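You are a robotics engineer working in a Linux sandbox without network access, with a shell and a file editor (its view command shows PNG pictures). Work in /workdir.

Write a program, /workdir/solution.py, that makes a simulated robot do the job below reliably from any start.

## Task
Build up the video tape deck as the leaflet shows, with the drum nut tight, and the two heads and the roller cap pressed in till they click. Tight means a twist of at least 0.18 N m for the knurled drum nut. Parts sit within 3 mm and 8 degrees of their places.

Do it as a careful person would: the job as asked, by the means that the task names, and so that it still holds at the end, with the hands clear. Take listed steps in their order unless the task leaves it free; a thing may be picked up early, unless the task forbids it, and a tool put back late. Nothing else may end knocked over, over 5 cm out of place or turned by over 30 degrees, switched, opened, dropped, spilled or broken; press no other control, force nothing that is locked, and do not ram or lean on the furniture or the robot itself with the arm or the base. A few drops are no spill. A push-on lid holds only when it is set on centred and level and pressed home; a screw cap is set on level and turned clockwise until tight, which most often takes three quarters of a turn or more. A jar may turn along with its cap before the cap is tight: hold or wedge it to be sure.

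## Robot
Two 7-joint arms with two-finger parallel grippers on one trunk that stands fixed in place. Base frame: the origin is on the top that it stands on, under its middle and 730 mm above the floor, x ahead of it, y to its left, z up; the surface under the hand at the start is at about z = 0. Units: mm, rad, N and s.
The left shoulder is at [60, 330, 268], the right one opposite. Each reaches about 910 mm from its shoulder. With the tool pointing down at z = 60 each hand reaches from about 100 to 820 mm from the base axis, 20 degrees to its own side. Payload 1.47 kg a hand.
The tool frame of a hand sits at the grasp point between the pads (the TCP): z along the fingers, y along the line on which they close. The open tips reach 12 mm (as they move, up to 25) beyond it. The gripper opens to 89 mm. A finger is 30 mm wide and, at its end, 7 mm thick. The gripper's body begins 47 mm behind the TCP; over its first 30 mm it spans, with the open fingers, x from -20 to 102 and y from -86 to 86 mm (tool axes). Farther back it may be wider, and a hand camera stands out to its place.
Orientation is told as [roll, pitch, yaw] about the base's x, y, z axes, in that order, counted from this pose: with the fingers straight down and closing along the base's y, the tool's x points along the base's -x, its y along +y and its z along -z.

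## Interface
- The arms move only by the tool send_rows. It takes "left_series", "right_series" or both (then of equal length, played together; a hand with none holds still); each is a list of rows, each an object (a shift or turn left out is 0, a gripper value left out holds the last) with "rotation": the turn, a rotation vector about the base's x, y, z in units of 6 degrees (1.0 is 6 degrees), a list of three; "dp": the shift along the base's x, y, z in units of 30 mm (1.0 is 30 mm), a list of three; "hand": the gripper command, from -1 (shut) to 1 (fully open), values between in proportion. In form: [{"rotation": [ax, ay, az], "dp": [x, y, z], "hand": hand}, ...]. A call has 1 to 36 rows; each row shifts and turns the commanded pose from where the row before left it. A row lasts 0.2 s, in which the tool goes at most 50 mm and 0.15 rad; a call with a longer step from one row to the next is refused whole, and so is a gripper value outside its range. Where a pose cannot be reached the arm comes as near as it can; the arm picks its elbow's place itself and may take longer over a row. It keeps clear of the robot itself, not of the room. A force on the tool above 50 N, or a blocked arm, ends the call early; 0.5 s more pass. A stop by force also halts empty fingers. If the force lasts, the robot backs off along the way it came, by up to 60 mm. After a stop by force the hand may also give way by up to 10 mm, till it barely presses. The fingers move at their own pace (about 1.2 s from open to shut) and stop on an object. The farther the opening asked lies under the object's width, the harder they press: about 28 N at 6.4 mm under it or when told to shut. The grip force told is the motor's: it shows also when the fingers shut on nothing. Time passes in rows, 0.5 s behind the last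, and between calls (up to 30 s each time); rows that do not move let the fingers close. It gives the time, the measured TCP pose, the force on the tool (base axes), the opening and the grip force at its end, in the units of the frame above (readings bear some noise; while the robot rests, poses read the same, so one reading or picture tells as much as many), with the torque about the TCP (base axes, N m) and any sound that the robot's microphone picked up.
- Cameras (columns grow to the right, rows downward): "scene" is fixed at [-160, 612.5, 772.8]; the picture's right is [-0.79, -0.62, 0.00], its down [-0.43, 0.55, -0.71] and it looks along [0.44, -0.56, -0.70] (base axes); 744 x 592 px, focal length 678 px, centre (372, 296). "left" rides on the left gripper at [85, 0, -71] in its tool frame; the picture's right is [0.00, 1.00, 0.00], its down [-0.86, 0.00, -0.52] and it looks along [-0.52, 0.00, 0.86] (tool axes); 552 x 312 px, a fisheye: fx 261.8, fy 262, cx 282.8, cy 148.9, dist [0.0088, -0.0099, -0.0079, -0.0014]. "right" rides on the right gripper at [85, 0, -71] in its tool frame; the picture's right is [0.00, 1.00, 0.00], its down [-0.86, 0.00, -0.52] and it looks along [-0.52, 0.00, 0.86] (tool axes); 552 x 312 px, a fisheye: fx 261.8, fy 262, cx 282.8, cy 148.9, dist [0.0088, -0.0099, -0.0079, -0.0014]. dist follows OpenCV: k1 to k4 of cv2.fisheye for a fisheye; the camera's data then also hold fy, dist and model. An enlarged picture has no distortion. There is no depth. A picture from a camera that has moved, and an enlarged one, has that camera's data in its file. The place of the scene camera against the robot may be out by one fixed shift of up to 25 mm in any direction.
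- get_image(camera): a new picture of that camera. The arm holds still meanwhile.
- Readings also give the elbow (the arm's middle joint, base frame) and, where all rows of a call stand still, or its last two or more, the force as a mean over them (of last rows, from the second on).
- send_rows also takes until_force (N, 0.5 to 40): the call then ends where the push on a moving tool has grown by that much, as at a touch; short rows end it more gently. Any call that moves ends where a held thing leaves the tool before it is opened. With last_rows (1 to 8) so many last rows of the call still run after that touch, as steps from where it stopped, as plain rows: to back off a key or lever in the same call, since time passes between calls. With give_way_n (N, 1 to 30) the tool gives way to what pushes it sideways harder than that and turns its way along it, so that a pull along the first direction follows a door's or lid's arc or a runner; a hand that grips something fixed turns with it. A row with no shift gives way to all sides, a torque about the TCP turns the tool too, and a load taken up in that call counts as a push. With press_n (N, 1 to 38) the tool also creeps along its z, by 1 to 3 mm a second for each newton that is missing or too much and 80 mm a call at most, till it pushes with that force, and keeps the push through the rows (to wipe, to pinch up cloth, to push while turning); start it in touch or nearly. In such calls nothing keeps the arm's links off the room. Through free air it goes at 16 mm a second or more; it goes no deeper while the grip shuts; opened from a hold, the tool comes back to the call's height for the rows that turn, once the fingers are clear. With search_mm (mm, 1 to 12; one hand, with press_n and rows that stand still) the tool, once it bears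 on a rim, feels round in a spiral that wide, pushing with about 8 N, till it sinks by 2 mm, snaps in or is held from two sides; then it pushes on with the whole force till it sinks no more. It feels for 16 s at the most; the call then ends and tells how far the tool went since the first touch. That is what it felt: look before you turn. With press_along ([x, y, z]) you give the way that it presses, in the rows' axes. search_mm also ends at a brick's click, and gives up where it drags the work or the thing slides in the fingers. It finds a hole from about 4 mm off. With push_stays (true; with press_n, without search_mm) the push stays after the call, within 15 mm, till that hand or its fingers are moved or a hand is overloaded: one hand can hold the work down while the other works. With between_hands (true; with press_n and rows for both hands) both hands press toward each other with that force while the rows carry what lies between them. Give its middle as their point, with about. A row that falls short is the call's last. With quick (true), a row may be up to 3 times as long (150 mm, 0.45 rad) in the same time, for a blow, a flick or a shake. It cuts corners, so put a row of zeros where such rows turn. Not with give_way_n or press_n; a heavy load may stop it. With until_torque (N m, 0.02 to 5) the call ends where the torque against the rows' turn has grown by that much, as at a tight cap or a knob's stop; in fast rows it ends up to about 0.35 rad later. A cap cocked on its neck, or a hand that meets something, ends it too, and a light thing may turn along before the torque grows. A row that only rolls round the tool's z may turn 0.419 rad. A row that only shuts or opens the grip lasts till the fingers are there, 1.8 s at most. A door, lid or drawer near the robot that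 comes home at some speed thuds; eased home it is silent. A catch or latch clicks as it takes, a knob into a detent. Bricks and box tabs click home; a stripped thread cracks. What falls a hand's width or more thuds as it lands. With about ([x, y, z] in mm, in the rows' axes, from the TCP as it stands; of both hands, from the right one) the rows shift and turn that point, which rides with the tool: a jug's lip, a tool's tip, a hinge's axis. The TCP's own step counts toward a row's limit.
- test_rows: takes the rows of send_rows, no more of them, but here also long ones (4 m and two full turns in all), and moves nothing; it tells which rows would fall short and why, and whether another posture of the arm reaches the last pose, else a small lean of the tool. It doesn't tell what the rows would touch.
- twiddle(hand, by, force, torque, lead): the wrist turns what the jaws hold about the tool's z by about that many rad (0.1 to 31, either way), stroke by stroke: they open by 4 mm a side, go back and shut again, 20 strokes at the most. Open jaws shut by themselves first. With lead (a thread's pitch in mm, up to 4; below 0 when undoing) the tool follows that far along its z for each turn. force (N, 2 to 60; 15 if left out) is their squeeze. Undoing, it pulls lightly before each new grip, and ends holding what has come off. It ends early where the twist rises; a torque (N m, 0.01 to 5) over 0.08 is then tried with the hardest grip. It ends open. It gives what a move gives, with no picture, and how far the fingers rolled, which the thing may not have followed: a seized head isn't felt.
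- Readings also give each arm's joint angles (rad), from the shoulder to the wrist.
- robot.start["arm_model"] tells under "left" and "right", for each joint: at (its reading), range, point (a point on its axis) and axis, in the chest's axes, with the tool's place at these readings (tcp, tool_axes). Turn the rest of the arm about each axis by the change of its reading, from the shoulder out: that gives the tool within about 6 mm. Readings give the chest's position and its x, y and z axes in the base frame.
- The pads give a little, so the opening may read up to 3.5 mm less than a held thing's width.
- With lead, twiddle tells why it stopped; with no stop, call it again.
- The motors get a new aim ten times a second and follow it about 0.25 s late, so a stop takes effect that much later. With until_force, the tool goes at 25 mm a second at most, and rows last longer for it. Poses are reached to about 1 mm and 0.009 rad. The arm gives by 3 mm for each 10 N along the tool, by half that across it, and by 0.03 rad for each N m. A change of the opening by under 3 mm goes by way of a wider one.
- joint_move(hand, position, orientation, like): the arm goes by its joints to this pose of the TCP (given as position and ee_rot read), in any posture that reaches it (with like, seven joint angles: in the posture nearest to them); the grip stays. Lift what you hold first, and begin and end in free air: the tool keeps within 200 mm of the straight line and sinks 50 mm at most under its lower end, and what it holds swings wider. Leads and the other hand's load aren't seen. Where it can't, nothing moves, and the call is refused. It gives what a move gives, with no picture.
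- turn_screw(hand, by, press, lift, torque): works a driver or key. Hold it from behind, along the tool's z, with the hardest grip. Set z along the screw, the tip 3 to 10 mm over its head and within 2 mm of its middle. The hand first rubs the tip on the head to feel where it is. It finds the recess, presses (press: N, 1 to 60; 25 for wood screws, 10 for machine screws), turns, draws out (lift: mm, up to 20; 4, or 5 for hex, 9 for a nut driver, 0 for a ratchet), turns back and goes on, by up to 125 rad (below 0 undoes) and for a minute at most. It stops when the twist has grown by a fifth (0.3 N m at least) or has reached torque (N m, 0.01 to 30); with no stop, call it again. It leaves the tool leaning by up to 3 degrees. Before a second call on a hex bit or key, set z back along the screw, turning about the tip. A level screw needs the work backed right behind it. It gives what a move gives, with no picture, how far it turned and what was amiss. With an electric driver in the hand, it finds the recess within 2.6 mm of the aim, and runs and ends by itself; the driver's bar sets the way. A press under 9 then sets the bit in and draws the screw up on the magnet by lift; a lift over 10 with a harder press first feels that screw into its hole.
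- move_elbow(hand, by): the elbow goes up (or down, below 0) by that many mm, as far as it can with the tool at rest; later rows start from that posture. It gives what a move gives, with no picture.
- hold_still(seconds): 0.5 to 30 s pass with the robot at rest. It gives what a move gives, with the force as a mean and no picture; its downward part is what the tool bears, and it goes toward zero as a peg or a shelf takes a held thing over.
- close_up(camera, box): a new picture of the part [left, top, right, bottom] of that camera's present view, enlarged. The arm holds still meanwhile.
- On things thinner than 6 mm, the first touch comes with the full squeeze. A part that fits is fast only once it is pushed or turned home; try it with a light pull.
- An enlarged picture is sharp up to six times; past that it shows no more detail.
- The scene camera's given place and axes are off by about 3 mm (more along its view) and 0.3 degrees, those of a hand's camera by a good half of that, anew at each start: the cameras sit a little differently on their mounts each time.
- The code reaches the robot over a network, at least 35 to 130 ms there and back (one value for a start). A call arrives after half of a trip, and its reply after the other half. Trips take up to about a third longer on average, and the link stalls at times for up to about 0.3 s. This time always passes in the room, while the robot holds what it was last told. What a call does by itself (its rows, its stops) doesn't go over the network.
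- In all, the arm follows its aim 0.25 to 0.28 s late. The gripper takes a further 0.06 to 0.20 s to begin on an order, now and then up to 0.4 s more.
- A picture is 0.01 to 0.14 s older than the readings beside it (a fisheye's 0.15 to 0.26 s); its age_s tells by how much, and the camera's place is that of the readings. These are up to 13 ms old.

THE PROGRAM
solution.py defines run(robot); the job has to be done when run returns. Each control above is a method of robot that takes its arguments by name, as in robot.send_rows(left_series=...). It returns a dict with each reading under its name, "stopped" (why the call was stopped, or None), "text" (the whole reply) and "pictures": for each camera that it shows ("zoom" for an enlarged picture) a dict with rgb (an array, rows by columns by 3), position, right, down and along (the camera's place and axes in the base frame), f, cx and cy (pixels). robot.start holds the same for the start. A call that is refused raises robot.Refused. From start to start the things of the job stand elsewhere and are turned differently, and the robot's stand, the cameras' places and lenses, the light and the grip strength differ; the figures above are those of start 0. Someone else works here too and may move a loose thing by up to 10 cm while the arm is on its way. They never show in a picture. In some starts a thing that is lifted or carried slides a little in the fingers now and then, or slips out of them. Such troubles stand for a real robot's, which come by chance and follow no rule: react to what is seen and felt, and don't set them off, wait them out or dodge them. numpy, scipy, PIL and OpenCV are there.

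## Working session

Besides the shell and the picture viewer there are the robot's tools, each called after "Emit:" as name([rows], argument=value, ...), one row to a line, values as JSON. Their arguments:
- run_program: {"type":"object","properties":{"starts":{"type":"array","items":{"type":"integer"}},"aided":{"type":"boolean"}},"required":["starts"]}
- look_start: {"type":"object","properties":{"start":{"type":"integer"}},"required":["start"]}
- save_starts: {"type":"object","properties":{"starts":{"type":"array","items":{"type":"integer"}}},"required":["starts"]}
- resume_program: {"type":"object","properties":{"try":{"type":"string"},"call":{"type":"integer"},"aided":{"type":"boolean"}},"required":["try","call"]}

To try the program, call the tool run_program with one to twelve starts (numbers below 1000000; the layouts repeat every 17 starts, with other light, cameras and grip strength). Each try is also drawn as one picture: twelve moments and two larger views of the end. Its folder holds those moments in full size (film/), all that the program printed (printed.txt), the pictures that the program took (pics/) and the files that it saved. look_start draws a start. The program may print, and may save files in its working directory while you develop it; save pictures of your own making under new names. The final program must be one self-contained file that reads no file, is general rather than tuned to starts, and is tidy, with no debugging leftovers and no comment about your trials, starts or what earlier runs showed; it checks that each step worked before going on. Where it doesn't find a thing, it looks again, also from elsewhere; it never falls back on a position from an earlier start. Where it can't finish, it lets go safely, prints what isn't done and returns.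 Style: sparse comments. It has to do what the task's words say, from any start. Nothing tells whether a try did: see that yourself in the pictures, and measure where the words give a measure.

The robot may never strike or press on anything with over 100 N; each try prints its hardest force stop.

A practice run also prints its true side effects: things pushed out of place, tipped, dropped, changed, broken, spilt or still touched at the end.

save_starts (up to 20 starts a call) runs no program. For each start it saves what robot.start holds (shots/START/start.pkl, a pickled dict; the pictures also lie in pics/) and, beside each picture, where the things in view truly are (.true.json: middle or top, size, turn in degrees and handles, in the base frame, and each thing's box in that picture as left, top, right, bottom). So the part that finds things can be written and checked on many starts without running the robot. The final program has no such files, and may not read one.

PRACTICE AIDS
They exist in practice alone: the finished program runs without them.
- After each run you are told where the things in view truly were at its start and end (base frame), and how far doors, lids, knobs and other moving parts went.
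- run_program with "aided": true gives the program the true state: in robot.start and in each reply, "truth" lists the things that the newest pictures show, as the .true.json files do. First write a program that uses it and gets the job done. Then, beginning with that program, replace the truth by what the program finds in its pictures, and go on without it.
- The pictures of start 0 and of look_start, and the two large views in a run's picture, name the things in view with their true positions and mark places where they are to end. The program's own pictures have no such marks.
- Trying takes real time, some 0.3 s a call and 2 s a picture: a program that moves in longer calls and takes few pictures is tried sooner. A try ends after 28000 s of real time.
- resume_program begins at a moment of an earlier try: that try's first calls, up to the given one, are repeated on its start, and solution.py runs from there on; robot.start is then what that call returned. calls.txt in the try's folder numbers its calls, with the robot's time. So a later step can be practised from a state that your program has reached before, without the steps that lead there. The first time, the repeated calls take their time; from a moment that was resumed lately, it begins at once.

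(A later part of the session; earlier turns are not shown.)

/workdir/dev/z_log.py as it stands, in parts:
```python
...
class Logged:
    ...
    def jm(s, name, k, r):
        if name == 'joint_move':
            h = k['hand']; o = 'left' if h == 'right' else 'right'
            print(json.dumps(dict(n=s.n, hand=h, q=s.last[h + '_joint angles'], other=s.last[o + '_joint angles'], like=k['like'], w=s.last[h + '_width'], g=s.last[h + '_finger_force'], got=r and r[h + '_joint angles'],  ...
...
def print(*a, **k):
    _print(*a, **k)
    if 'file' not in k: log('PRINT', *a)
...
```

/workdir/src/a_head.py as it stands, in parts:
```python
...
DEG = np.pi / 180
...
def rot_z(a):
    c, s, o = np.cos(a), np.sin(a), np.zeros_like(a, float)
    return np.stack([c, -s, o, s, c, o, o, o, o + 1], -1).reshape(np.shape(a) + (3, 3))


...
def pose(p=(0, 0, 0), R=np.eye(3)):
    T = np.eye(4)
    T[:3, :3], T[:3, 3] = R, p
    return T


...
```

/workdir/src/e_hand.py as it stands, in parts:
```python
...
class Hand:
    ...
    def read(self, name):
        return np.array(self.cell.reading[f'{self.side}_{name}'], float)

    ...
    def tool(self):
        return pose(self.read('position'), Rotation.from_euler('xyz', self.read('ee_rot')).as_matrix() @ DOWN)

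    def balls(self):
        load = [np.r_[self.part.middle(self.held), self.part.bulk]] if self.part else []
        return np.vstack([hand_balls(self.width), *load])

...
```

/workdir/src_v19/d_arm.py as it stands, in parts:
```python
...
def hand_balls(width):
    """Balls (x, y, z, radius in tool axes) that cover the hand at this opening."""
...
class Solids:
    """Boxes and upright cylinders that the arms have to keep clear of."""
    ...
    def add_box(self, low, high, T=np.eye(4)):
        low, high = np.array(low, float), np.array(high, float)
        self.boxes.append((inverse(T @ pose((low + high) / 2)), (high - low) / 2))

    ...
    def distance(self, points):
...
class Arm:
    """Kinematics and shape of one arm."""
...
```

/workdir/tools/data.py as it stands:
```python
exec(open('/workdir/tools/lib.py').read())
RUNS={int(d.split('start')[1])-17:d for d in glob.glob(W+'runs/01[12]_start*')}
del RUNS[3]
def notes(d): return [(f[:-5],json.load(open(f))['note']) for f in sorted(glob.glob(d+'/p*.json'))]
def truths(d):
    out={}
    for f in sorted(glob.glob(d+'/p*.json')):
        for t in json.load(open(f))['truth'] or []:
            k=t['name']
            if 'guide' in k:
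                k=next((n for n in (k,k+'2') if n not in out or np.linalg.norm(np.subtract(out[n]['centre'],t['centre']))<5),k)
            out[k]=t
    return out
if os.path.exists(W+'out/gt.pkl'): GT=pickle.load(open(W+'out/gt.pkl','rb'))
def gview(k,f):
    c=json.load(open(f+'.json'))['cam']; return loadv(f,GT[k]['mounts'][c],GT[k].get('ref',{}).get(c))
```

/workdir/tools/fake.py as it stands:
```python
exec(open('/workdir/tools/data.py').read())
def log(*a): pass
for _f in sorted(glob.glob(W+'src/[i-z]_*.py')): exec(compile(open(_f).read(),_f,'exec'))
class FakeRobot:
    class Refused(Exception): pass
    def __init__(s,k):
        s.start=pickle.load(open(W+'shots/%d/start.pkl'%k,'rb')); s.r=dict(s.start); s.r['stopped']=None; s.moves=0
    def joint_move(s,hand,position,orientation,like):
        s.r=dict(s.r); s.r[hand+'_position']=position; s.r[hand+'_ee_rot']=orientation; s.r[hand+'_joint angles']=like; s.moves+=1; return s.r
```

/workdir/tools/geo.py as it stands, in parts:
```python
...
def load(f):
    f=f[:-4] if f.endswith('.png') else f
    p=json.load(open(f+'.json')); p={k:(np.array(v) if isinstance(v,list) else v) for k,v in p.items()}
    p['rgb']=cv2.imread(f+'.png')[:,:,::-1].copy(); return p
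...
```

Emit:
run_program(starts=[130,131,132,133,134,135,136,137,138,139])

```text
start 130: the program ran to its end; ended at 1613 s after 789 calls; force stops 0; side effects: none; picture: runs/023_start130/film.png
truly, at the start (base frame, mm): video tape deck middle [260.0, -13.0, 42.0], turned -12.0 degrees; large white gear middle [435.0, -212.0, 19.0], turned 67.0 degrees; small blue gear middle [178.0, -293.0, 19.0], turned -156.0 degrees; grey reel table middle [272.0, -361.0, 22.0], turned 91.0 degrees; black reel table middle [176.0, -209.0, 22.0], turned 83.0 degrees; orange clutch wheel middle [344.0, -391.0, 19.0], turned 150.0 degrees; dull lower drum middle [274.0, 184.0, 16.0], turned -133.0 degrees; green-topped head drum middle [371.0, 207.0, 17.0], turned 67.0 degrees; white guide roller middle [517.0, 379.0, 13.0], turned -4.0 degrees; white guide roller middle [478.0, 21.0, 13.0], turned -157.0 degrees; rubber pinch roller middle [161.0, -351.0, 20.0], turned -75.0 degrees; knurled drum nut middle [431.0, 382.0, 16.0], turned -88.0 degrees; red erase head middle [161.0, 205.0, 9.0], turned 80.0 degrees; silver sound head middle [457.0, 275.0, 24.0], turned -86.0 degrees; yellow roller cap middle [431.0, -314.0, 15.0], turned -174.0 degrees; drum and head board middle [333.0, 305.0, 5.0], turned -88.0 degrees
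truly, at the end (base frame, mm): video tape deck middle [260.0, -13.0, 42.0], turned -12.0 degrees; large white gear middle [351.0, -30.0, 47.0], turned 116.0 degrees; small blue gear middle [342.0, -75.0, 47.0], turned -168.0 degrees; grey reel table middle [178.0, -55.0, 50.0], turned 4.0 degrees; black reel table middle [266.0, -74.0, 50.0], turned 42.0 degrees; orange clutch wheel middle [222.0, -65.0, 47.0], turned 123.0 degrees; dull lower drum middle [248.0, 38.0, 49.0], turned -117.0 degrees; green-topped head drum middle [248.0, 38.0, 66.0], turned 9.0 degrees; white guide roller middle [192.0, 23.0, 52.0], turned -150.0 degrees; white guide roller middle [293.0, -6.0, 52.0], turned -79.0 degrees; rubber pinch roller middle [376.0, 33.0, 50.0], turned -41.0 degrees; knurled drum nut middle [248.0, 38.0, 81.0], turned 123.0 degrees; red erase head middle [167.0, 69.0, 49.0], turned 168.0 degrees; silver sound head middle [324.0, 49.0, 49.0], turned 168.0 degrees; yellow roller cap middle [376.0, 33.0, 68.0], turned -95.0 degrees
erase head: it is no longer where it was
the deck is built
782 calls 118 pics 2315 s real, 1613 s sim, 268 cpu, 366 MB

start 131: the program ran to its end; ended at 1508 s after 765 calls; force stops 0; side effects: none; picture: runs/023_start131/film.png
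truly, at the start (base frame, mm): video tape deck middle [380.0, 11.0, 42.0], turned -92.0 degrees; large white gear middle [438.0, -313.0, 19.0], turned 36.0 degrees; small blue gear middle [297.0, -411.0, 19.0], turned 173.0 degrees; grey reel table middle [225.0, -372.0, 22.0], turned 142.0 degrees; black reel table middle [187.0, -55.0, 13.0], turned 46.0 degrees; orange clutch wheel middle [476.0, -218.0, 16.0], turned 44.0 degrees; dull lower drum middle [295.0, 323.0, 18.0], turned 12.0 degrees; green-topped head drum middle [441.0, 204.0, 17.0], turned -114.0 degrees; white guide roller middle [513.0, 419.0, 13.0], turned 30.0 degrees; white guide roller middle [532.0, 255.0, 13.0], turned -70.0 degrees; rubber pinch roller middle [203.0, -240.0, 10.0], turned -97.0 degrees; knurled drum nut middle [360.0, 448.0, 7.0], turned 107.0 degrees; red erase head middle [236.0, 296.0, 24.0], turned 104.0 degrees; silver sound head middle [237.0, 169.0, 9.0], turned 136.0 degrees; yellow roller cap middle [354.0, -414.0, 15.0], turned 2.0 degrees; parts carton middle [343.0, 563.0, 343.0], turned 170.0 degrees
truly, at the end (base frame, mm): video tape deck middle [380.0, 11.0, 42.0], turned -92.0 degrees; large white gear middle [379.0, -81.0, 47.0], turned 78.0 degrees; small blue gear middle [333.0, -79.0, 47.0], turned -129.0 degrees; grey reel table middle [325.0, 85.0, 50.0], turned -10.0 degrees; black reel table middle [322.0, -5.0, 50.0], turned 47.0 degrees; orange clutch wheel middle [323.0, 41.0, 47.0], turned 64.0 degrees; dull lower drum middle [429.0, 32.0, 49.0], turned -49.0 degrees; green-topped head drum middle [429.0, 31.0, 66.0], turned -146.0 degrees; white guide roller middle [394.0, -19.0, 52.0], turned -122.0 degrees; white guide roller middle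 [405.0, 85.0, 52.0], turned -132.0 degrees; rubber pinch roller middle [444.0, -95.0, 50.0], turned 36.0 degrees; knurled drum nut middle [429.0, 31.0, 81.0], turned 53.0 degrees; red erase head middle [446.0, 117.0, 49.0], turned 87.0 degrees; silver sound head middle [452.0, -42.0, 49.0], turned -92.0 degrees; yellow roller cap middle [444.0, -95.0, 68.0], turned 75.0 degrees; parts carton middle [343.0, 563.0, 343.0], turned 170.0 degrees
the deck is built
765 calls 115 pics 2031 s real, 1508 s sim, 223 cpu, 366 MB

start 132: the program ran to its end; ended at 1530 s after 785 calls; force stops 0; side effects: none; picture: runs/023_start132/film.png
truly, at the start (base frame, mm): video tape deck middle [297.0, 22.0, 42.0], turned -162.0 degrees; large white gear middle [443.0, -419.0, 19.0], turned -70.0 degrees; small blue gear middle [297.0, -301.0, 19.0], turned 93.0 degrees; grey reel table middle [569.0, -281.0, 13.0], turned 75.0 degrees; black reel table middle [396.0, -285.0, 22.0], turned 142.0 degrees; orange clutch wheel middle [239.0, -302.0, 19.0], turned 15.0 degrees; dull lower drum middle [269.0, 349.0, 18.0], turned 30.0 degrees; green-topped head drum middle [250.0, 263.0, 17.0], turned 94.0 degrees; white guide roller middle [525.0, 9.0, 13.0], turned -23.0 degrees; white guide roller middle [251.0, 173.0, 7.0], turned 179.0 degrees; rubber pinch roller middle [515.0, -100.0, 11.0], turned 132.0 degrees; knurled drum nut middle [626.0, 342.0, 7.0], turned 100.0 degrees; red erase head middle [94.0, 183.0, 15.0], turned -159.0 degrees; silver sound head middle [604.0, 280.0, 15.0], turned 7.0 degrees; yellow roller cap middle [298.0, -423.0, 15.0], turned -15.0 degrees; parts carton middle [343.0, 563.0, 343.0], turned 170.0 degrees
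truly, at the end (base frame, mm): video tape deck middle [297.0, 22.0, 42.0], turned -162.0 degrees; large white gear middle [210.0, -9.0, 47.0], turned 24.0 degrees; small blue gear middle [196.0, 35.0, 47.0], turned 51.0 degrees; grey reel table middle [347.0, 100.0, 50.0], turned 123.0 degrees; black reel table middle [262.0, 71.0, 50.0], turned -140.0 degrees; orange clutch wheel middle [304.0, 86.0, 47.0], turned 123.0 degrees; dull lower drum middle [333.0, -17.0, 49.0], turned -27.0 degrees; green-topped head drum middle [333.0, -17.0, 66.0], turned 8.0 degrees; white guide roller middle [374.0, 25.0, 52.0], turned -94.0 degrees; white guide roller middle [273.0, -1.0, 52.0], turned 25.0 degrees; rubber pinch roller middle [220.0, -76.0, 50.0], turned 165.0 degrees; knurled drum nut middle [333.0, -17.0, 81.0], turned 24.0 degrees; red erase head middle [419.0, -3.0, 49.0], turned 18.0 degrees; silver sound head middle [273.0, -64.0, 49.0], turned -161.0 degrees; yellow roller cap middle [220.0, -75.0, 68.0], turned 93.0 degrees; parts carton middle [343.0, 563.0, 343.0], turned 170.0 degrees
the deck is built
782 calls 111 pics 2233 s real, 1530 s sim, 247 cpu, 368 MB

start 133: the program ran to its end; ended at 1578 s after 810 calls; force stops 0; side effects: none; picture: runs/023_start133/film.png
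truly, at the start (base frame, mm): video tape deck middle [330.0, -46.0, 42.0], turned -88.0 degrees; large white gear middle [479.0, -446.0, 19.0], turned 6.0 degrees; small blue gear middle [382.0, -378.0, 19.0], turned -108.0 degrees; grey reel table middle [452.0, -333.0, 22.0], turned 78.0 degrees; black reel table middle [350.0, -469.0, 22.0], turned 16.0 degrees; orange clutch wheel middle [269.0, -368.0, 19.0], turned 83.0 degrees; dull lower drum middle [417.0, 377.0, 18.0], turned -155.0 degrees; green-topped head drum middle [140.0, -78.0, 8.0], turned -37.0 degrees; white guide roller middle [419.0, 268.0, 22.0], turned -23.0 degrees; white guide roller middle [166.0, 78.0, 13.0], turned 51.0 degrees; rubber pinch roller middle [180.0, -165.0, 11.0], turned 160.0 degrees; knurled drum nut middle [264.0, 157.0, 16.0], turned 43.0 degrees; red erase head middle [483.0, 205.0, 15.0], turned 138.0 degrees; silver sound head middle [308.0, 406.0, 15.0], turned 91.0 degrees; yellow roller cap middle [367.0, -214.0, 6.0], turned -135.0 degrees; tape deck leaflet middle [605.0, -50.0, 133.0], turned -90.0 degrees
truly, at the end (base frame, mm): video tape deck middle [330.0, -46.0, 42.0], turned -88.0 degrees; large white gear middle [335.0, -138.0, 47.0], turned 38.0 degrees; small blue gear middle [289.0, -139.0, 47.0], turned -46.0 degrees; grey reel table middle [270.0, 24.0, 50.0], turned 155.0 degrees; black reel table middle [273.0, -66.0, 50.0], turned 108.0 degrees; orange clutch wheel middle [271.0, -21.0, 47.0], turned 160.0 degrees; dull lower drum middle [377.0, -23.0, 49.0], turned -138.0 degrees; green-topped head drum middle [378.0, -22.0, 66.0], turned -65.0 degrees; white guide roller middle [350.0, 28.0, 52.0], turned -67.0 degrees; white guide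 roller middle [345.0, -76.0, 52.0], turned 142.0 degrees; rubber pinch roller middle [401.0, -148.0, 50.0], turned 86.0 degrees; knurled drum nut middle [377.0, -23.0, 81.0], turned 25.0 degrees; red erase head middle [388.0, 64.0, 50.0], turned 93.0 degrees; silver sound head middle [406.0, -94.0, 49.0], turned 92.0 degrees; yellow roller cap middle [401.0, -148.0, 68.0], turned -119.0 degrees; thick copper wire spool middle [413.0, 516.0, 345.0], turned 86.0 degrees
black reel: the right arm finds no free way
black reel: the right arm finds no free way
the deck is built
801 calls 115 pics 2249 s real, 1578 s sim, 233 cpu, 366 MB

start 134: the program ran to its end; ended at 2069 s after 1024 calls; force stops 0; side effects: none; picture: runs/023_start134/film.png
truly, at the start (base frame, mm): video tape deck middle [205.0, 12.0, 42.0], turned 107.0 degrees; large white gear middle [461.0, -197.0, 19.0], turned 100.0 degrees; small blue gear middle [241.0, -348.0, 19.0], turned 50.0 degrees; grey reel table middle [310.0, -224.0, 22.0], turned -100.0 degrees; black reel table middle [320.0, -403.0, 22.0], turned -153.0 degrees; orange clutch wheel middle [227.0, -186.0, 17.0], turned -44.0 degrees; dull lower drum middle [273.0, 232.0, 18.0], turned -117.0 degrees; green-topped head drum middle [504.0, 260.0, 17.0], turned 136.0 degrees; white guide roller middle [148.0, 256.0, 13.0], turned -177.0 degrees; white guide roller middle [481.0, 445.0, 13.0], turned -30.0 degrees; rubber pinch roller middle [472.0, -258.0, 20.0], turned 52.0 degrees; knurled drum nut middle [270.0, 444.0, 7.0], turned -49.0 degrees; red erase head middle [508.0, 64.0, 15.0], turned -27.0 degrees; silver sound head middle [409.0, 48.0, 15.0], turned -20.0 degrees; yellow roller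 cap middle [223.0, -295.0, 15.0], turned 101.0 degrees; tape deck leaflet middle [645.0, -12.0, 133.0], turned -91.0 degrees
truly, at the end (base frame, mm): video tape deck middle [205.0, 12.0, 42.0], turned 107.0 degrees; large white gear middle [177.0, 100.0, 47.0], turned 159.0 degrees; small blue gear middle [221.0, 113.0, 47.0], turned 8.0 degrees; grey reel table middle [310.0, -224.0, 22.0], turned -100.0 degrees; black reel table middle [320.0, -403.0, 22.0], turned -153.0 degrees; orange clutch wheel middle [245.0, -151.0, 12.0], turned 78.0 degrees; dull lower drum middle [165.0, -23.0, 49.0], turned -71.0 degrees; green-topped head drum middle [165.0, -23.0, 66.0], turned 17.0 degrees; white guide roller middle [205.0, -65.0, 52.0], turned 164.0 degrees; white guide roller middle [183.0, 36.0, 52.0], turned 124.0 degrees; rubber pinch roller middle [110.0, 92.0, 50.0], turned -97.0 degrees; knurled drum nut middle [165.0, -23.0, 81.0], turned 132.0 degrees; red erase head middle [177.0, -109.0, 49.0], turned 107.0 degrees; silver sound head middle [120.0, 38.0, 49.0], turned -73.0 degrees; yellow roller cap middle [110.0, 92.0, 68.0], turned 101.0 degrees; parts carton middle [343.0, 563.0, 343.0], turned 170.0 degrees
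guide roller: it is no longer where it was
large gear: stopped (right hand): the held thing left the tool
clutch wheel: it is not between the fingers
clutch wheel: the fingers did not get hold of it
clutch wheel: the fingers did not get hold of it
clutch wheel: the fingers did not get hold of it
clutch wheel: the fingers did not get hold of it
clutch wheel: the fingers did not get hold of it
clutch wheel: the fingers did not get hold of it
clutch wheel: the fingers did not get hold of it
clutch wheel: the fingers did not get hold of it
clutch wheel: the fingers did not get hold of it
clutch wheel: the fingers did not get hold of it
clutch wheel: the fingers did not get hold of it
clutch wheel: the fingers did not get hold of it
clutch wheel: the fingers did not get hold of it
clutch wheel: the fingers did not get hold of it
clutch wheel: the fingers did not get hold of it
the clutch wheel could not be fitted
not done: clutch wheel, black reel, grey reel
1010 calls 147 pics 2531 s real, 2069 s sim, 309 cpu, 371 MB

start 135: the program ran to its end; ended at 1376 s after 695 calls; force stops 0; side effects: box was pushed out of place; picture: runs/023_start135/film.png
truly, at the start (base frame, mm): video tape deck middle [376.0, -24.0, 42.0], turned 3.0 degrees; large white gear middle [512.0, -468.0, 10.0], turned -44.0 degrees; small blue gear middle [521.0, -370.0, 16.0], turned -142.0 degrees; grey reel table middle [165.0, -158.0, 13.0], turned 13.0 degrees; black reel table middle [487.0, -280.0, 22.0], turned -101.0 degrees; orange clutch wheel middle [219.0, -352.0, 19.0], turned 37.0 degrees; dull lower drum middle [448.0, 313.0, 18.0], turned -112.0 degrees; green-topped head drum middle [322.0, 187.0, 17.0], turned -58.0 degrees; white guide roller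 middle [251.0, 305.0, 22.0], turned -103.0 degrees; white guide roller middle [184.0, 79.0, 13.0], turned 127.0 degrees; rubber pinch roller middle [507.0, -227.0, 20.0], turned 121.0 degrees; knurled drum nut middle [463.0, 394.0, 11.0], turned 114.0 degrees; red erase head middle [306.0, 258.0, 24.0], turned 25.0 degrees; silver sound head middle [509.0, 163.0, 15.0], turned 94.0 degrees; yellow roller cap middle [190.0, -457.0, 6.0], turned 161.0 degrees; bench multimeter range knob middle [300.0, 644.0, 203.0], turned to 0.0 degrees (shut 0.0, open 120.0)
truly, at the end (base frame, mm): video tape deck middle [376.0, -24.0, 42.0], turned 3.0 degrees; large white gear middle [469.0, -18.0, 47.0], turned 158.0 degrees; small blue gear middle [471.0, -63.0, 47.0], turned -106.0 degrees; grey reel table middle [307.0, -85.0, 50.0], turned 46.0 degrees; black reel table middle [397.0, -81.0, 50.0], turned -68.0 degrees; orange clutch wheel middle [352.0, -83.0, 47.0], turned 174.0 degrees; dull lower drum middle [352.0, 23.0, 49.0], turned -170.0 degrees; green-topped head drum middle [353.0, 23.0, 66.0], turned -86.0 degrees; white guide roller middle [302.0, -5.0, 52.0], turned 140.0 degrees; white guide roller middle [406.0, -8.0, 52.0], turned 125.0 degrees; rubber pinch roller middle [477.0, 49.0, 50.0], turned 79.0 degrees; knurled drum nut middle [352.0, 23.0, 81.0], turned 78.0 degrees; red erase head middle [266.0, 33.0, 49.0], turned 3.0 degrees; silver sound head middle [423.0, 52.0, 49.0], turned 3.0 degrees; yellow roller cap middle [477.0, 49.0, 68.0], turned -28.0 degrees; parts carton middle [333.0, 516.0, 343.0], turned 135.0 degrees
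truly, parts that move: bench multimeter range knob turns from 0 (shut) to 120 (open) degrees: 0 at the start, 0 to 0 on the way, 0 at the end
the deck is built
692 calls 107 pics 1959 s real, 1376 s sim, 192 cpu, 368 MB

start 136: the program ran to its end; ended at 1614 s after 832 calls; force stops 0; side effects: none; picture: runs/023_start136/film.png
truly, at the start (base frame, mm): video tape deck middle [363.0, -11.0, 42.0], turned -82.0 degrees; large white gear middle [451.0, -213.0, 19.0], turned -77.0 degrees; small blue gear middle [269.0, -212.0, 19.0], turned -103.0 degrees; grey reel table middle [214.0, -391.0, 21.0], turned -143.0 degrees; black reel table middle [471.0, -305.0, 22.0], turned 95.0 degrees; orange clutch wheel middle [401.0, -291.0, 19.0], turned 106.0 degrees; dull lower drum middle [177.0, 366.0, 9.0], turned -174.0 degrees; green-topped head drum middle [476.0, 206.0, 17.0], turned -17.0 degrees; white guide roller middle [596.0, 241.0, 13.0], turned 17.0 degrees; white guide roller middle [195.0, 60.0, 13.0], turned 94.0 degrees; rubber pinch roller middle [261.0, -297.0, 20.0], turned 78.0 degrees; knurled drum nut middle [171.0, 277.0, 7.0], turned 60.0 degrees; red erase head middle [236.0, 441.0, 15.0], turned 173.0 degrees; silver sound head middle [412.0, 168.0, 9.0], turned -146.0 degrees; yellow roller cap middle [466.0, -454.0, 6.0], turned -89.0 degrees; parts carton middle [343.0, 563.0, 343.0], turned 170.0 degrees
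truly, at the end (base frame, mm): video tape deck middle [363.0, -11.0, 42.0], turned -82.0 degrees; large white gear middle [378.0, -102.0, 47.0], turned -68.0 degrees; small blue gear middle [332.0, -108.0, 47.0], turned -92.0 degrees; grey reel table middle [296.0, 52.0, 50.0], turned 60.0 degrees; black reel table middle [309.0, -37.0, 50.0], turned 178.0 degrees; orange clutch wheel middle [302.0, 7.0, 47.0], turned 173.0 degrees; dull lower drum middle [408.0, 17.0, 49.0], turned -176.0 degrees; green-topped head drum middle [408.0, 17.0, 66.0], turned -53.0 degrees; white guide roller middle [381.0, -39.0, 52.0], turned -167.0 degrees; white guide roller middle [374.0, 65.0, 52.0], turned 70.0 degrees; rubber pinch roller middle [445.0, -105.0, 50.0], turned 147.0 degrees; knurled drum nut middle [408.0, 17.0, 81.0], turned -66.0 degrees; red erase head middle [409.0, 104.0, 49.0], turned 98.0 degrees; silver sound head middle [443.0, -51.0, 49.0], turned -82.0 degrees; yellow roller cap middle [445.0, -105.0, 68.0], turned -50.0 degrees; parts carton middle [343.0, 563.0, 343.0], turned 170.0 degrees
lower drum: stopped in row 10 (left hand): the held thing left the tool
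the deck is built
831 calls 121 pics 2166 s real, 1614 s sim, 251 cpu, 369 MB

start 137: the program ran to its end; ended at 1489 s after 774 calls; force stops 0; side effects: none; picture: runs/023_start137/film.png
truly, at the start (base frame, mm): video tape deck middle [371.0, -72.0, 42.0], turned 88.0 degrees; large white gear middle [45.0, -456.0, 10.0], turned 1.0 degrees; small blue gear middle [590.0, -337.0, 10.0], turned -159.0 degrees; grey reel table middle [100.0, -122.0, 13.0], turned -53.0 degrees; black reel table middle [423.0, -303.0, 22.0], turned 120.0 degrees; orange clutch wheel middle [321.0, -420.0, 19.0], turned -46.0 degrees; dull lower drum middle [463.0, 325.0, 18.0], turned -130.0 degrees; green-topped head drum middle [320.0, 133.0, 14.0], turned -134.0 degrees; white guide roller middle [329.0, 226.0, 22.0], turned 107.0 degrees; white guide roller middle [170.0, 82.0, 13.0], turned -47.0 degrees; rubber pinch roller middle [330.0, -489.0, 11.0], turned -40.0 degrees; knurled drum nut middle [168.0, 354.0, 12.0], turned -126.0 degrees; red erase head middle [213.0, 15.0, 15.0], turned 159.0 degrees; silver sound head middle [218.0, 277.0, 24.0], turned -36.0 degrees; yellow roller cap middle [214.0, -341.0, 15.0], turned -10.0 degrees; drum and head board middle [330.0, 256.0, 5.0], turned -86.0 degrees
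truly, at the end (base frame, mm): video tape deck middle [371.0, -72.0, 42.0], turned 88.0 degrees; large white gear middle [372.0, 20.0, 47.0], turned 129.0 degrees; small blue gear middle [418.0, 19.0, 47.0], turned -130.0 degrees; grey reel table middle [427.0, -145.0, 50.0], turned -101.0 degrees; black reel table middle [430.0, -55.0, 50.0], turned 172.0 degrees; orange clutch wheel middle [429.0, -101.0, 47.0], turned 13.0 degrees; dull lower drum middle [322.0, -93.0, 49.0], turned 156.0 degrees; green-topped head drum middle [323.0, -92.0, 66.0], turned -168.0 degrees; white guide roller middle [347.0, -145.0, 52.0], turned 137.0 degrees; white guide roller middle [358.0, -41.0, 52.0], turned 101.0 degrees; rubber pinch roller middle [306.0, 34.0, 50.0], turned 17.0 degrees; knurled drum nut middle [323.0, -92.0, 81.0], turned -169.0 degrees; red erase head middle [306.0, -178.0, 49.0], turned 88.0 degrees; silver sound head middle [299.0, -19.0, 49.0], turned 88.0 degrees; yellow roller cap middle [306.0, 34.0, 68.0], turned -105.0 degrees; parts carton middle [293.0, 513.0, 343.0], turned 170.0 degrees
the deck is built
770 calls 111 pics 2025 s real, 1489 s sim, 222 cpu, 368 MB

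start 138: the program ran to its end; ended at 1328 s after 694 calls; force stops 0; side effects: none; picture: runs/023_start138/film.png
truly, at the start (base frame, mm): video tape deck middle [393.0, -2.0, 42.0], turned 99.0 degrees; large white gear middle [428.0, -203.0, 19.0], turned 109.0 degrees; small blue gear middle [426.0, -468.0, 10.0], turned 112.0 degrees; grey reel table middle [340.0, -226.0, 22.0], turned 150.0 degrees; black reel table middle [567.0, -375.0, 13.0], turned 101.0 degrees; orange clutch wheel middle [178.0, 9.0, 10.0], turned 38.0 degrees; dull lower drum middle [582.0, 324.0, 9.0], turned -20.0 degrees; green-topped head drum middle [433.0, 216.0, 17.0], turned -109.0 degrees; white guide roller middle [423.0, 367.0, 22.0], turned -72.0 degrees; white guide roller middle [345.0, 413.0, 22.0], turned 97.0 degrees; rubber pinch roller middle [257.0, -287.0, 20.0], turned -57.0 degrees; knurled drum nut middle [212.0, 363.0, 16.0], turned -119.0 degrees; red erase head middle [424.0, 461.0, 15.0], turned -127.0 degrees; silver sound head middle [216.0, 298.0, 24.0], turned 110.0 degrees; yellow roller cap middle [452.0, -306.0, 15.0], turned -7.0 degrees; parts carton middle [343.0, 563.0, 343.0], turned 170.0 degrees
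truly, at the end (base frame, mm): video tape deck middle [393.0, -2.0, 42.0], turned 99.0 degrees; large white gear middle [377.0, 89.0, 47.0], turned 177.0 degrees; small blue gear middle [423.0, 96.0, 47.0], turned 166.0 degrees; grey reel table middle [461.0, -64.0, 50.0], turned -156.0 degrees; black reel table middle [448.0, 25.0, 50.0], turned -174.0 degrees; orange clutch wheel middle [454.0, -19.0, 47.0], turned -44.0 degrees; dull lower drum middle [349.0, -31.0, 49.0], turned -100.0 degrees; green-topped head drum middle [349.0, -31.0, 66.0], turned -160.0 degrees; white guide roller middle [382.0, -79.0, 52.0], turned -167.0 degrees; white guide roller middle [374.0, 25.0, 52.0], turned 1.0 degrees; rubber pinch roller middle [309.0, 91.0, 50.0], turned 42.0 degrees; knurled drum nut middle [349.0, -31.0, 81.0], turned 172.0 degrees; red erase head middle [348.0, -118.0, 50.0], turned -81.0 degrees; silver sound head middle [312.0, 36.0, 49.0], turned -81.0 degrees; yellow roller cap middle [310.0, 91.0, 68.0], turned 91.0 degrees; parts carton middle [343.0, 563.0, 343.0], turned 170.0 degrees
the deck is built
693 calls 103 pics 1881 s real, 1328 s sim, 190 cpu, 366 MB

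start 139: the program ran to its end; ended at 1390 s after 704 calls; force stops 0; side effects: none; picture: runs/023_start139/film.png
truly, at the start (base frame, mm): video tape deck middle [379.0, -33.0, 42.0], turned 162.0 degrees; large white gear middle [649.0, -319.0, 10.0], turned 51.0 degrees; small blue gear middle [481.0, -270.0, 19.0], turned -108.0 degrees; grey reel table middle [554.0, -281.0, 13.0], turned 88.0 degrees; black reel table middle [234.0, -363.0, 22.0], turned 109.0 degrees; orange clutch wheel middle [442.0, -426.0, 17.0], turned -13.0 degrees; dull lower drum middle [568.0, 268.0, 9.0], turned 5.0 degrees; green-topped head drum middle [594.0, 363.0, 8.0], turned 123.0 degrees; white guide roller middle [357.0, 155.0, 13.0], turned -140.0 degrees; white guide roller middle [185.0, 266.0, 13.0], turned 30.0 degrees; rubber pinch roller middle [299.0, -424.0, 20.0], turned -98.0 degrees; knurled drum nut middle [268.0, 210.0, 16.0], turned 128.0 degrees; red erase head middle [415.0, 333.0, 24.0], turned -38.0 degrees; silver sound head middle [235.0, 323.0, 24.0], turned -112.0 degrees; yellow roller cap middle [387.0, -282.0, 15.0], turned 164.0 degrees; drum and head board middle [370.0, 305.0, 5.0], turned -90.0 degrees
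truly, at the end (base frame, mm): video tape deck middle [379.0, -33.0, 42.0], turned 162.0 degrees; large white gear middle [291.0, -7.0, 47.0], turned 93.0 degrees; small blue gear middle [306.0, 37.0, 47.0], turned -22.0 degrees; grey reel table middle [466.0, 1.0, 50.0], turned 131.0 degrees; black reel table middle [380.0, 28.0, 50.0], turned -74.0 degrees; orange clutch wheel middle [423.0, 14.0, 47.0], turned -38.0 degrees; dull lower drum middle [386.0, -86.0, 49.0], turned -43.0 degrees; green-topped head drum middle [386.0, -85.0, 66.0], turned 76.0 degrees; white guide roller middle [443.0, -76.0, 52.0], turned -53.0 degrees; white guide roller middle [347.0, -37.0, 52.0], turned -151.0 degrees; rubber pinch roller middle [259.0, -66.0, 50.0], turned 4.0 degrees; knurled drum nut middle [386.0, -85.0, 81.0], turned 33.0 degrees; red erase head middle [464.0, -125.0, 49.0], turned 163.0 degrees; silver sound head middle [310.0, -88.0, 49.0], turned 162.0 degrees; yellow roller cap middle [260.0, -66.0, 68.0], turned -122.0 degrees; thick copper wire spool middle [463.0, 566.0, 345.0], turned 86.0 degrees
the deck is built
701 calls 103 pics 1951 s real, 1390 s sim, 190 cpu, 357 MB
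```

View /workdir/runs/023_start135/film.png

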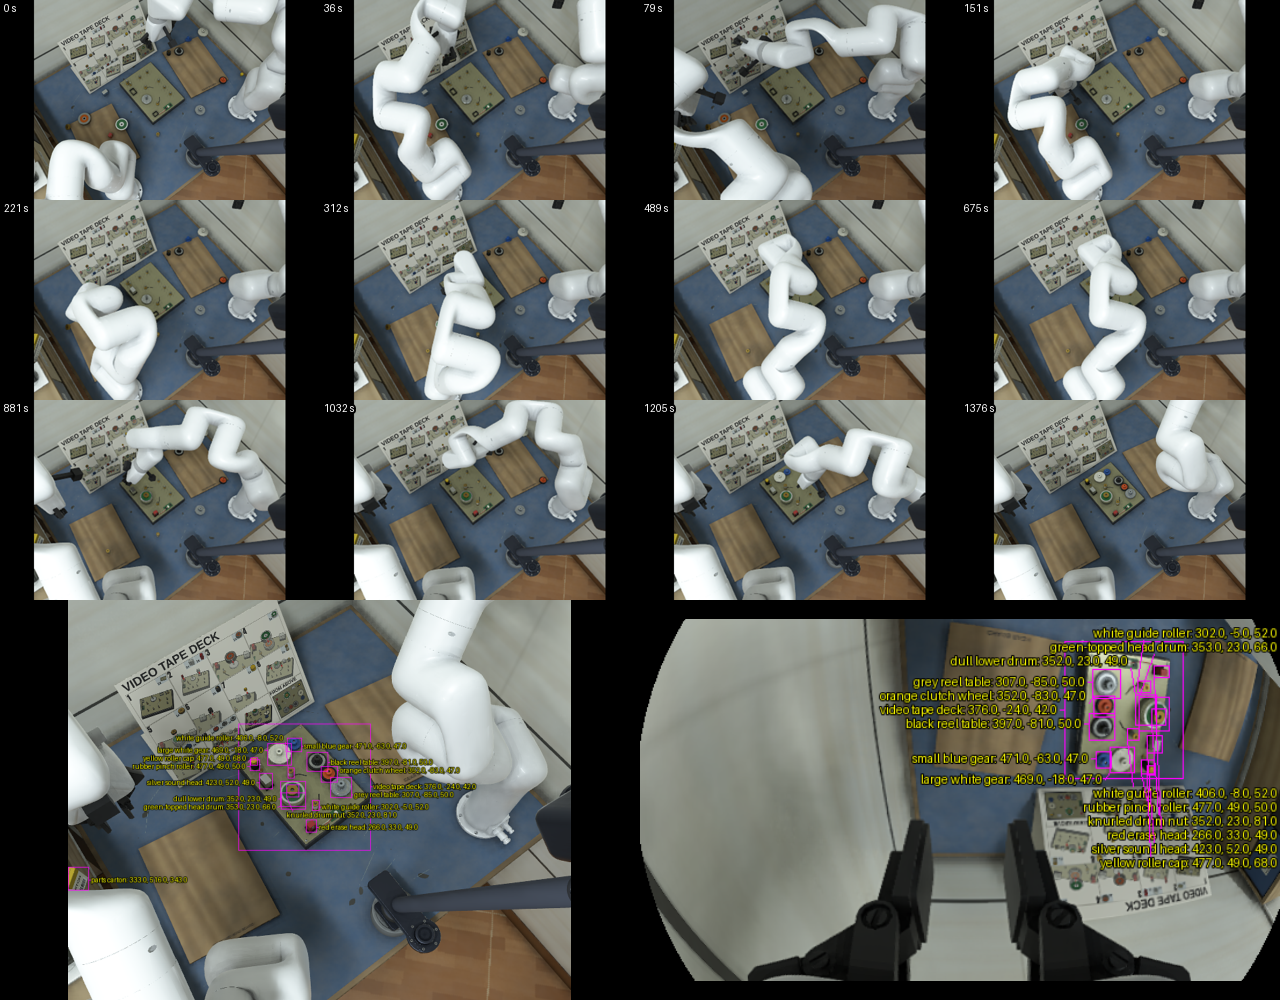

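```bash
cd /workdir; head -24 runs/023_start135/log.txt | cut -c1-200; head -5 runs/023_start135/jm.txt | cut -c1-420; ls runs/023_start135/film | head -20; python3 -c "
import json
for t in json.load(open('shots/118/pics/000_scene.true.json'))['things'] if isinstance(json.load(open('shots/118/pics/000_scene.true.json')),dict) else json.load(open('shots/118/pics/000_scene.true.json')):
    print({k:v for k,v in t.items() if k in('name','centre','size','yaw','turn','middle','top')})
" | grep -v -E "gear|reel|roller|head|drum|clutch"
```

```text
  #1 2s joint_move hand=right position=[282.29, -125.46, 386.04] -> [282.3, -125.6, 386.2] F[-0.7, -0.3, 0.3] M[-0.02, -0.02, 0.02] w88.9 g0 
  #2 4s joint_move hand=right position=[300.0, -350.0, 520.0] -> [300.6, -349.2, 519.9] F[-0.8, -0.4, -0.9] M[0.01, -0.01, -0.01] w88.9 g0 
  #3 6s joint_move hand=left position=[300.0, 350.0, 520.0] -> [299.7, 349.9, 520.9] F[-0.1, 0.2, 0.2] M[-0.01, -0.02, 0.02] w89.0 g0 
>> search sound head
>> survey
  #4 14s joint_move hand=right position=[285.99, -350.0, 313.84] -> [286.4, -349.7, 313.6] F[-0.4, 0.7, -0.2] M[-0.01, 0.01, 0.0] w88.9 g0 
  #6 p000 right
  #7 18s joint_move hand=right position=[170.0, -59.72, 311.31] -> [169.9, -59.3, 311.3] F[-0.4, -0.1, -0.7] M[0.01, 0.0, 0.01] w88.9 g0 
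  #9 p001 right
  #10 21s joint_move hand=right position=[470.0, -59.72, 311.33] -> [470.1, -59.5, 311.5] F[-0.1, 0.1, -0.7] M[-0.01, -0.02, -0.02] w88.9 g0 
  #12 p002 right
  #13 24s joint_move hand=right position=[470.0, -299.73, 311.31] -> [469.5, -300.2, 311.3] F[0.8, 1.3, 0.1] M[0.02, -0.02, 0.01] w88.9 g0 
  #15 p003 right
  #16 27s joint_move hand=right position=[300.0, -350.0, 520.0] -> [300.0, -349.3, 520.0] F[-0.3, 0.9, 0.4] M[-0.03, 0.0, 0.03] w88.9 g0 
  #17 29s joint_move hand=left position=[170.0, 161.17, 310.49] -> [170.0, 161.4, 309.8] F[-0.6, -0.8, 0.2] M[0.02, -0.04, 0.02] w89.0 g0 
  #19 p004 left
  #20 31s joint_move hand=left position=[170.0, 59.72, 311.31] -> [170.0, 59.1, 311.3] F[0.5, -0.2, -1.1] M[-0.02, 0.0, 0.02] w89.0 g0 
  #22 p005 left
  #23 34s joint_move hand=left position=[470.0, 59.72, 311.33] -> [470.8, 60.0, 311.1] F[-0.5, -0.2, -0.6] M[0.03, -0.02, 0.01] w89.0 g0 
  #25 p006 left
  #26 38s joint_move hand=left position=[470.0, 299.73, 311.31] -> [470.4, 300.0, 311.0] F[0.2, -0.2, 0.7] M[-0.03, -0.01, -0.01] w89.0 g0 
  #28 p007 left
>> calibrate
  #29 45s joint_move hand=left position=[302.03, -23.98, 196.64] -> [301.7, -23.9, 196.4] F[0.2, -0.3, -0.3] M[-0.02, -0.01, -0.01] w89.0 g0 
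{"n": 1, "hand": "right", "q": [0.646, -0.122, -0.136, 2.014, -0.017, 1.25, -2.625], "other": [-0.862, 0.134, -0.131, 1.77, 0.019, 1.237, 2.143], "like": [0.10101678388898025, -0.23554626359928968, 0.556939350808437, 1.7677161388274505, 0.05780574142242724, 2.007899134154927, -2.7648497726720156], "w": 88.9, "g": 0.0, "got": [0.087, -0.241, 0.567, 1.77, 0.061, 2.005, -2.766], "dt": 2.3}
{"n": 2, "hand": "right", "q": [0.087, -0.241, 0.567, 1.77, 0.061, 2.005, -2.766], "other": [-0.862, 0.134, -0.131, 1.77, 0.019, 1.237, 2.143], "like": [-0.34505530831263853, -0.5559898265320625, 0.12870634507100498, 1.6569295171692042, 0.07586111378924443, 2.0357811297391866, -2.557692307692308], "w": 88.9, "g": 0.2, "got": [-0.326, -0.555, 0.12, 1.658, 0.073, 2.033, -2.546], "dt": 2.0}
{"n": 3, "hand": "left", "q": [-0.862, 0.134, -0.131, 1.77, 0.019, 1.237, 2.143], "other": [-0.326, -0.555, 0.12, 1.658, 0.073, 2.033, -2.546], "like": [-0.42302548196411016, -0.5620607224910079, 0.16641995725193906, 1.6560506645770197, 0.09910848668288708, 2.0393630322787875, 2.1192307692307693], "w": 89.0, "g": 0.1, "got": [-0.44, -0.569, 0.176, 1.66, 0.101, 2.035, 2.114], "dt": 1.9000000000000004}
{"n": 4, "hand": "right", "q": [-0.325, -0.553, 0.122, 1.656, 0.073, 2.033, -2.545], "other": [-0.44, -0.569, 0.176, 1.66, 0.101, 2.035, 2.114], "like": [-1.4370310922414986, -0.8113012377137272, 0.9896771333444712, 2.1089820094408935, 0.25735788857887476, 2.0416565874360177, 2.4115384615384614], "w": 88.9, "g": 0.0, "got": [-1.428, -0.801, 0.988, 2.11, 0.255, 2.037, 2.421], "dt": 7.3999999999999995}
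{"n": 7, "hand": "right", "q": [-1.428, -0.801, 0.988, 2.11, 0.255, 2.037, 2.421], "other": [-0.442, -0.565, 0.175, 1.656, 0.105, 2.04, 2.115], "like": [0.32807341143472163, -0.46412283796025394, 0.7700010455907655, 2.088850601125782, 0.10007217637769772, 1.744797070133628, 2.557692307692308], "w": 88.9, "g": 0.0, "got": [0.305, -0.468, 0.789, 2.086, 0.106, 1.749, 2.552], "dt": 3.0}
00_0s.png
01_36s.png
02_79s.png
03_151s.png
04_221s.png
05_312s.png
06_489s.png
07_675s.png
08_881s.png
09_1032s.png
10_1205s.png
11_1376s.png
{'name': 'video tape deck', 'centre': [376.0, -24.0, 42.0], 'size': [270.0, 200.0, 83.0], 'yaw': 3.0}
{'name': 'parts carton', 'centre': [343.0, 563.0, 343.0], 'size': [82.0, 86.0, 56.0], 'yaw': 170.0}
```

```bash
cd /workdir; python3 - <<'EOF'
import cv2,glob,numpy as np
fs=sorted(glob.glob('runs/023_start135/film/*.png'))
ims=[cv2.resize(cv2.imread(f)[330:560,0:130],None,fx=1.6,fy=1.6) for f in fs]
for im,f in zip(ims,fs): cv2.putText(im,f.split('/')[-1][:-4],(2,14),0,.5,(0,255,255),1)
cv2.imwrite('out/m.png',np.vstack([np.hstack(ims[:6]),np.hstack(ims[6:12])]))
EOF
cat > tools/t_box.py <<'EOF'
exec(open('/workdir/tools/fake.py').read())
import json
np.set_printoptions(precision=0, suppress=True, linewidth=200)
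st=FakeRobot(0).start; arm=Arm('left',st)
S=Solids(); S.add_box((-41,-43,-28),(41,43,28),pose((343,563,343),rot_z(170*DEG)))
for l in open(sys.argv[1]+'/jm.txt'):
    j=json.loads(l)
    if j['hand']=='left' and j['got']:
        q=np.linspace(j['q'],j['got'],30); c,r,link=arm.balls(q,hand_balls(j['w']))
        g=S.distance(c)-r; i=np.unravel_index(g.argmin(),g.shape)
        if g.min()<60: print(j['n'],'gap %.0f'%g.min(),'at',i[0],'link',link[i[1]],c[i],np.round(j['q'],2).tolist(),np.round(j['got'],2).tolist(),j['dt'])
EOF
python3 tools/t_box.py runs/023_start135; grep -h carton runs/023_start135/calls.txt | head
```

```text
(no output)
```

View /workdir/out/m.png

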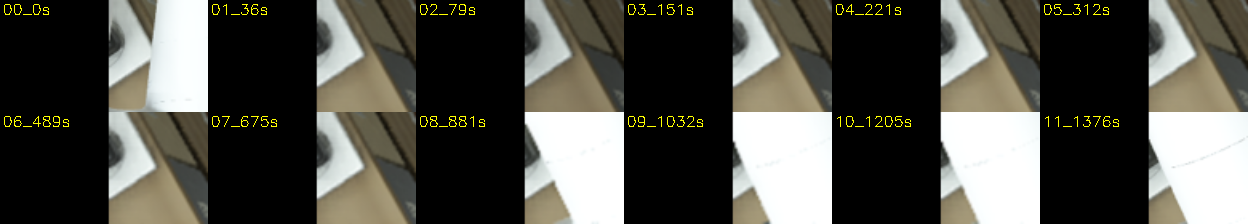

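```bash
cd /workdir; python3 - <<'EOF'
import cv2,glob,numpy as np
fs=sorted(glob.glob('runs/023_start135/film/*.png'))
print(cv2.imread(fs[0]).shape)
ims=[cv2.resize(cv2.imread(f)[230:400,60:160],None,fx=2,fy=2) for f in fs]
for im,f in zip(ims,fs): cv2.putText(im,f.split('/')[-1][:-4],(2,14),0,.5,(0,255,255),1)
cv2.imwrite('out/m.png',np.vstack([np.hstack(ims[:6]),np.hstack(ims[6:12])]))
EOF
ls runs/023_start135 | grep -v "^p[0-9]"; ls runs/023_start135/pics | head -8; cat runs/023_start135/printed.txt | head; sed -i 's/g.min()<60/g.min()<110/' tools/t_box.py; python3 tools/t_box.py runs/023_start135
```

```text
(400, 640, 3)
calls.txt
film
film.png
jm.txt
log.txt
pics
printed.txt
solution.py
000_left.json
000_left.png
000_right.json
000_right.png
000_scene.json
000_scene.png
008_zoom.json
008_zoom.png
the deck is built
692 calls 107 pics 1959 s real, 1376 s sim, 192 cpu, 368 MB
```

View /workdir/out/m.png

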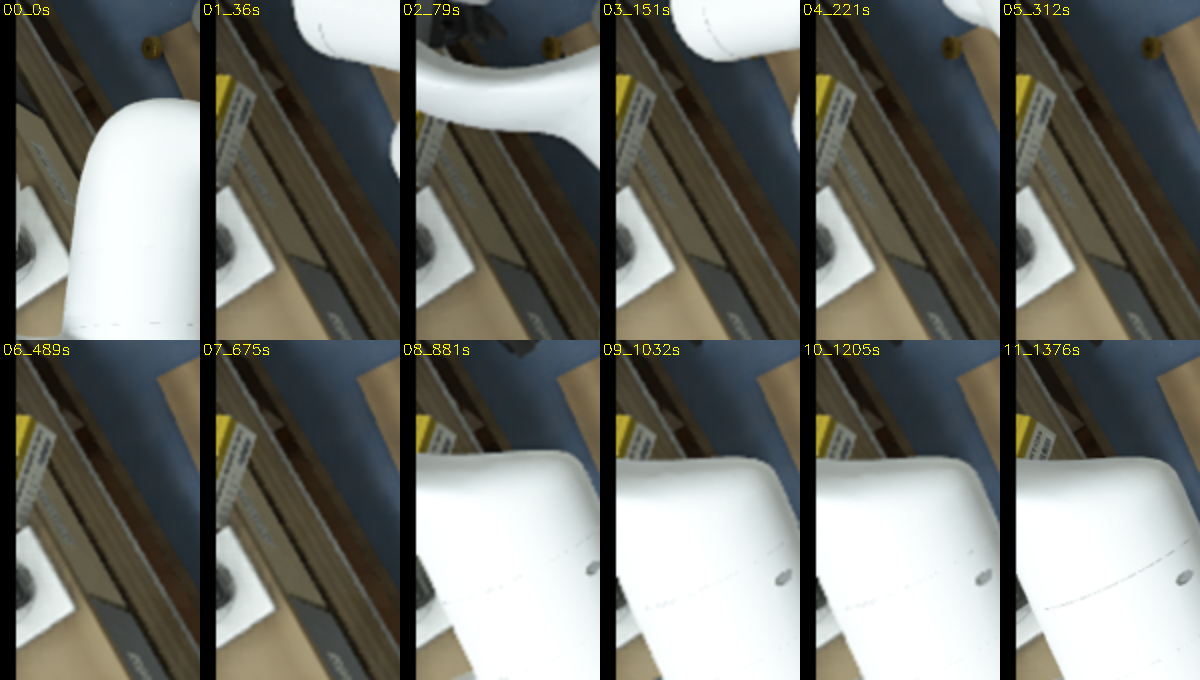

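```bash
cd /workdir; sed -i 's/S.add_box((-41,-43,-28),(41,43,28),pose((343,563,343)/S.add_box((-41,-43,-40),(41,43,28),pose((343,563,343)/; s/g.min()<110/g.min()<50/' tools/t_box.py; python3 tools/t_box.py runs/023_start135; python3 - <<'EOF'
exec(open('/workdir/tools/fake.py').read())
import json
np.set_printoptions(precision=0, suppress=True, linewidth=200)
st=FakeRobot(0).start; arm=Arm('left',st)
q=[-0.862, 0.134, -0.131, 1.77, 0.019, 1.237, 2.143]
print(arm.tool(np.array(q))[:3,3], np.round(arm.tool(np.array(q))[:3,:3],2).tolist())
for d in sorted(glob.glob('runs/0[12]*/jm.txt')):
    for l in open(d):
        j=json.loads(l)
        if j['hand']=='left':
            print(d[5:-7], arm.tool(np.array(j['q']))[:3,3], end=' | '); break
EOF
```

```text
3 gap -14 at 9 link 6 [376. 591. 360.] [-0.86, 0.13, -0.13, 1.77, 0.02, 1.24, 2.14] [-0.44, -0.57, 0.18, 1.66, 0.1, 2.04, 2.11] 1.9000000000000004
[346. 760. 266.] [[-1.0, 0.0, 0.0], [0.0, 1.0, 0.0], [-0.0, 0.0, -1.0]]
014_start0 [378. 267. 360.] | 015_start34 [417. 333. 270.] | 015_start35 [418. 199. 284.] | 015_start37 [367. 283. 324.] | 015_start38 [460. 371. 306.] | 015_start39 [353. 350. 357.] | 015_start40 [412. 368. 313.] | 015_start41 [407. 287. 309.] | 015_start43 [355. 296. 331.] | 016_start52 [407. 222. 288.] | 016_start54 [338. 198. 341.] | 016_start56 [384. 371. 308.] | 016_start58 [367. 282. 335.] | 016_start60 [435. 432. 321.] | 016_start62 [370. 125. 316.] | 016_start64 [396. 357. 303.] | 016_start66 [407. 282. 322.] | 018_start52 [406. 221. 288.] | 018_start54 [338. 198. 341.] | 018_start64 [396. 357. 303.] | 018_start66 [407. 282. 322.] | 018_start68 [373. 274. 326.] | 018_start72 [389. 251. 311.] | 018_start74 [425. 360. 320.] | 018_start76 [374. 273. 327.] | 019_start101 [364. 286. 315.] | 019_start74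 [425. 359. 320.] | 019_start87 [424. 364. 282.] | 019_start90 [375. 271. 356.] | 019_start92 [333. 322. 361.] | 019_start94 [349. 304. 335.] | 019_start95 [449. 421. 324.] | 019_start96 [414. 206. 260.] | 019_start97 [463. 374. 276.] | 019_start99 [412. 211. 272.] | 020_start103 [359. 156. 335.] | 020_start105 [381. 263. 341.] | 020_start106 [353. 298. 333.] | 020_start99 [412. 211. 272.] | 022_start10 [385. 257. 312.] | 022_start103 [359. 156. 335.] | 022_start105 [381. 262. 341.] | 022_start106 [353. 298. 333.] | 022_start118 [397. 307. 348.] | 023_start130 [420. 193. 257.] | 023_start131 [387. 254. 331.] | 023_start132 [351. 301. 330.] | 023_start133 [358. 159. 350.] | 023_start134 [386. 255. 349.] | 023_start135 [346. 760. 266.] | 023_start136 [329. 325. 361.] | 023_start137 [420. 194. 266.] | 023_start138 [390. 444. 361.] | 023_start139 [381. 262. 293.] | 
```

View /workdir/runs/023_start135/pics/000_left.png

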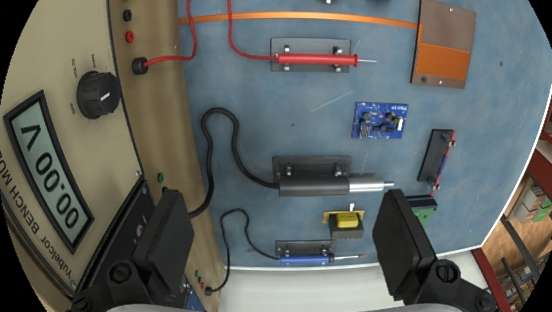

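Emit:
save_starts(starts=[135,201,202,203,204,205,206,207,208,209,210,211,212,213,214,215,216,217,218,219])

```text
shots/135: start.pkl, pics/000_scene.true.json, pics/000_right.true.json, pics/000_left.true.json
shots/201: start.pkl, pics/000_scene.true.json, pics/000_right.true.json, pics/000_left.true.json
shots/202: start.pkl, pics/000_scene.true.json, pics/000_right.true.json, pics/000_left.true.json
shots/203: start.pkl, pics/000_scene.true.json, pics/000_right.true.json, pics/000_left.true.json
shots/204: start.pkl, pics/000_scene.true.json, pics/000_right.true.json, pics/000_left.true.json
shots/205: start.pkl, pics/000_scene.true.json, pics/000_right.true.json, pics/000_left.true.json
shots/206: start.pkl, pics/000_scene.true.json, pics/000_right.true.json, pics/000_left.true.json
shots/207: start.pkl, pics/000_scene.true.json, pics/000_right.true.json, pics/000_left.true.json
shots/208: start.pkl, pics/000_scene.true.json, pics/000_right.true.json, pics/000_left.true.json
shots/209: start.pkl, pics/000_scene.true.json, pics/000_right.true.json, pics/000_left.true.json
shots/210: start.pkl, pics/000_scene.true.json, pics/000_right.true.json, pics/000_left.true.json
shots/211: start.pkl, pics/000_scene.true.json, pics/000_right.true.json, pics/000_left.true.json
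shots/212: start.pkl, pics/000_scene.true.json, pics/000_right.true.json, pics/000_left.true.json
shots/213: start.pkl, pics/000_scene.true.json, pics/000_right.true.json, pics/000_left.true.json
shots/214: start.pkl, pics/000_scene.true.json, pics/000_right.true.json, pics/000_left.true.json
shots/215: start.pkl, pics/000_scene.true.json, pics/000_right.true.json, pics/000_left.true.json
shots/216: start.pkl, pics/000_scene.true.json, pics/000_right.true.json, pics/000_left.true.json
shots/217: start.pkl, pics/000_scene.true.json, pics/000_right.true.json, pics/000_left.true.json
shots/218: start.pkl, pics/000_scene.true.json, pics/000_right.true.json, pics/000_left.true.json
shots/219: start.pkl, pics/000_scene.true.json, pics/000_right.true.json, pics/000_left.true.json
```

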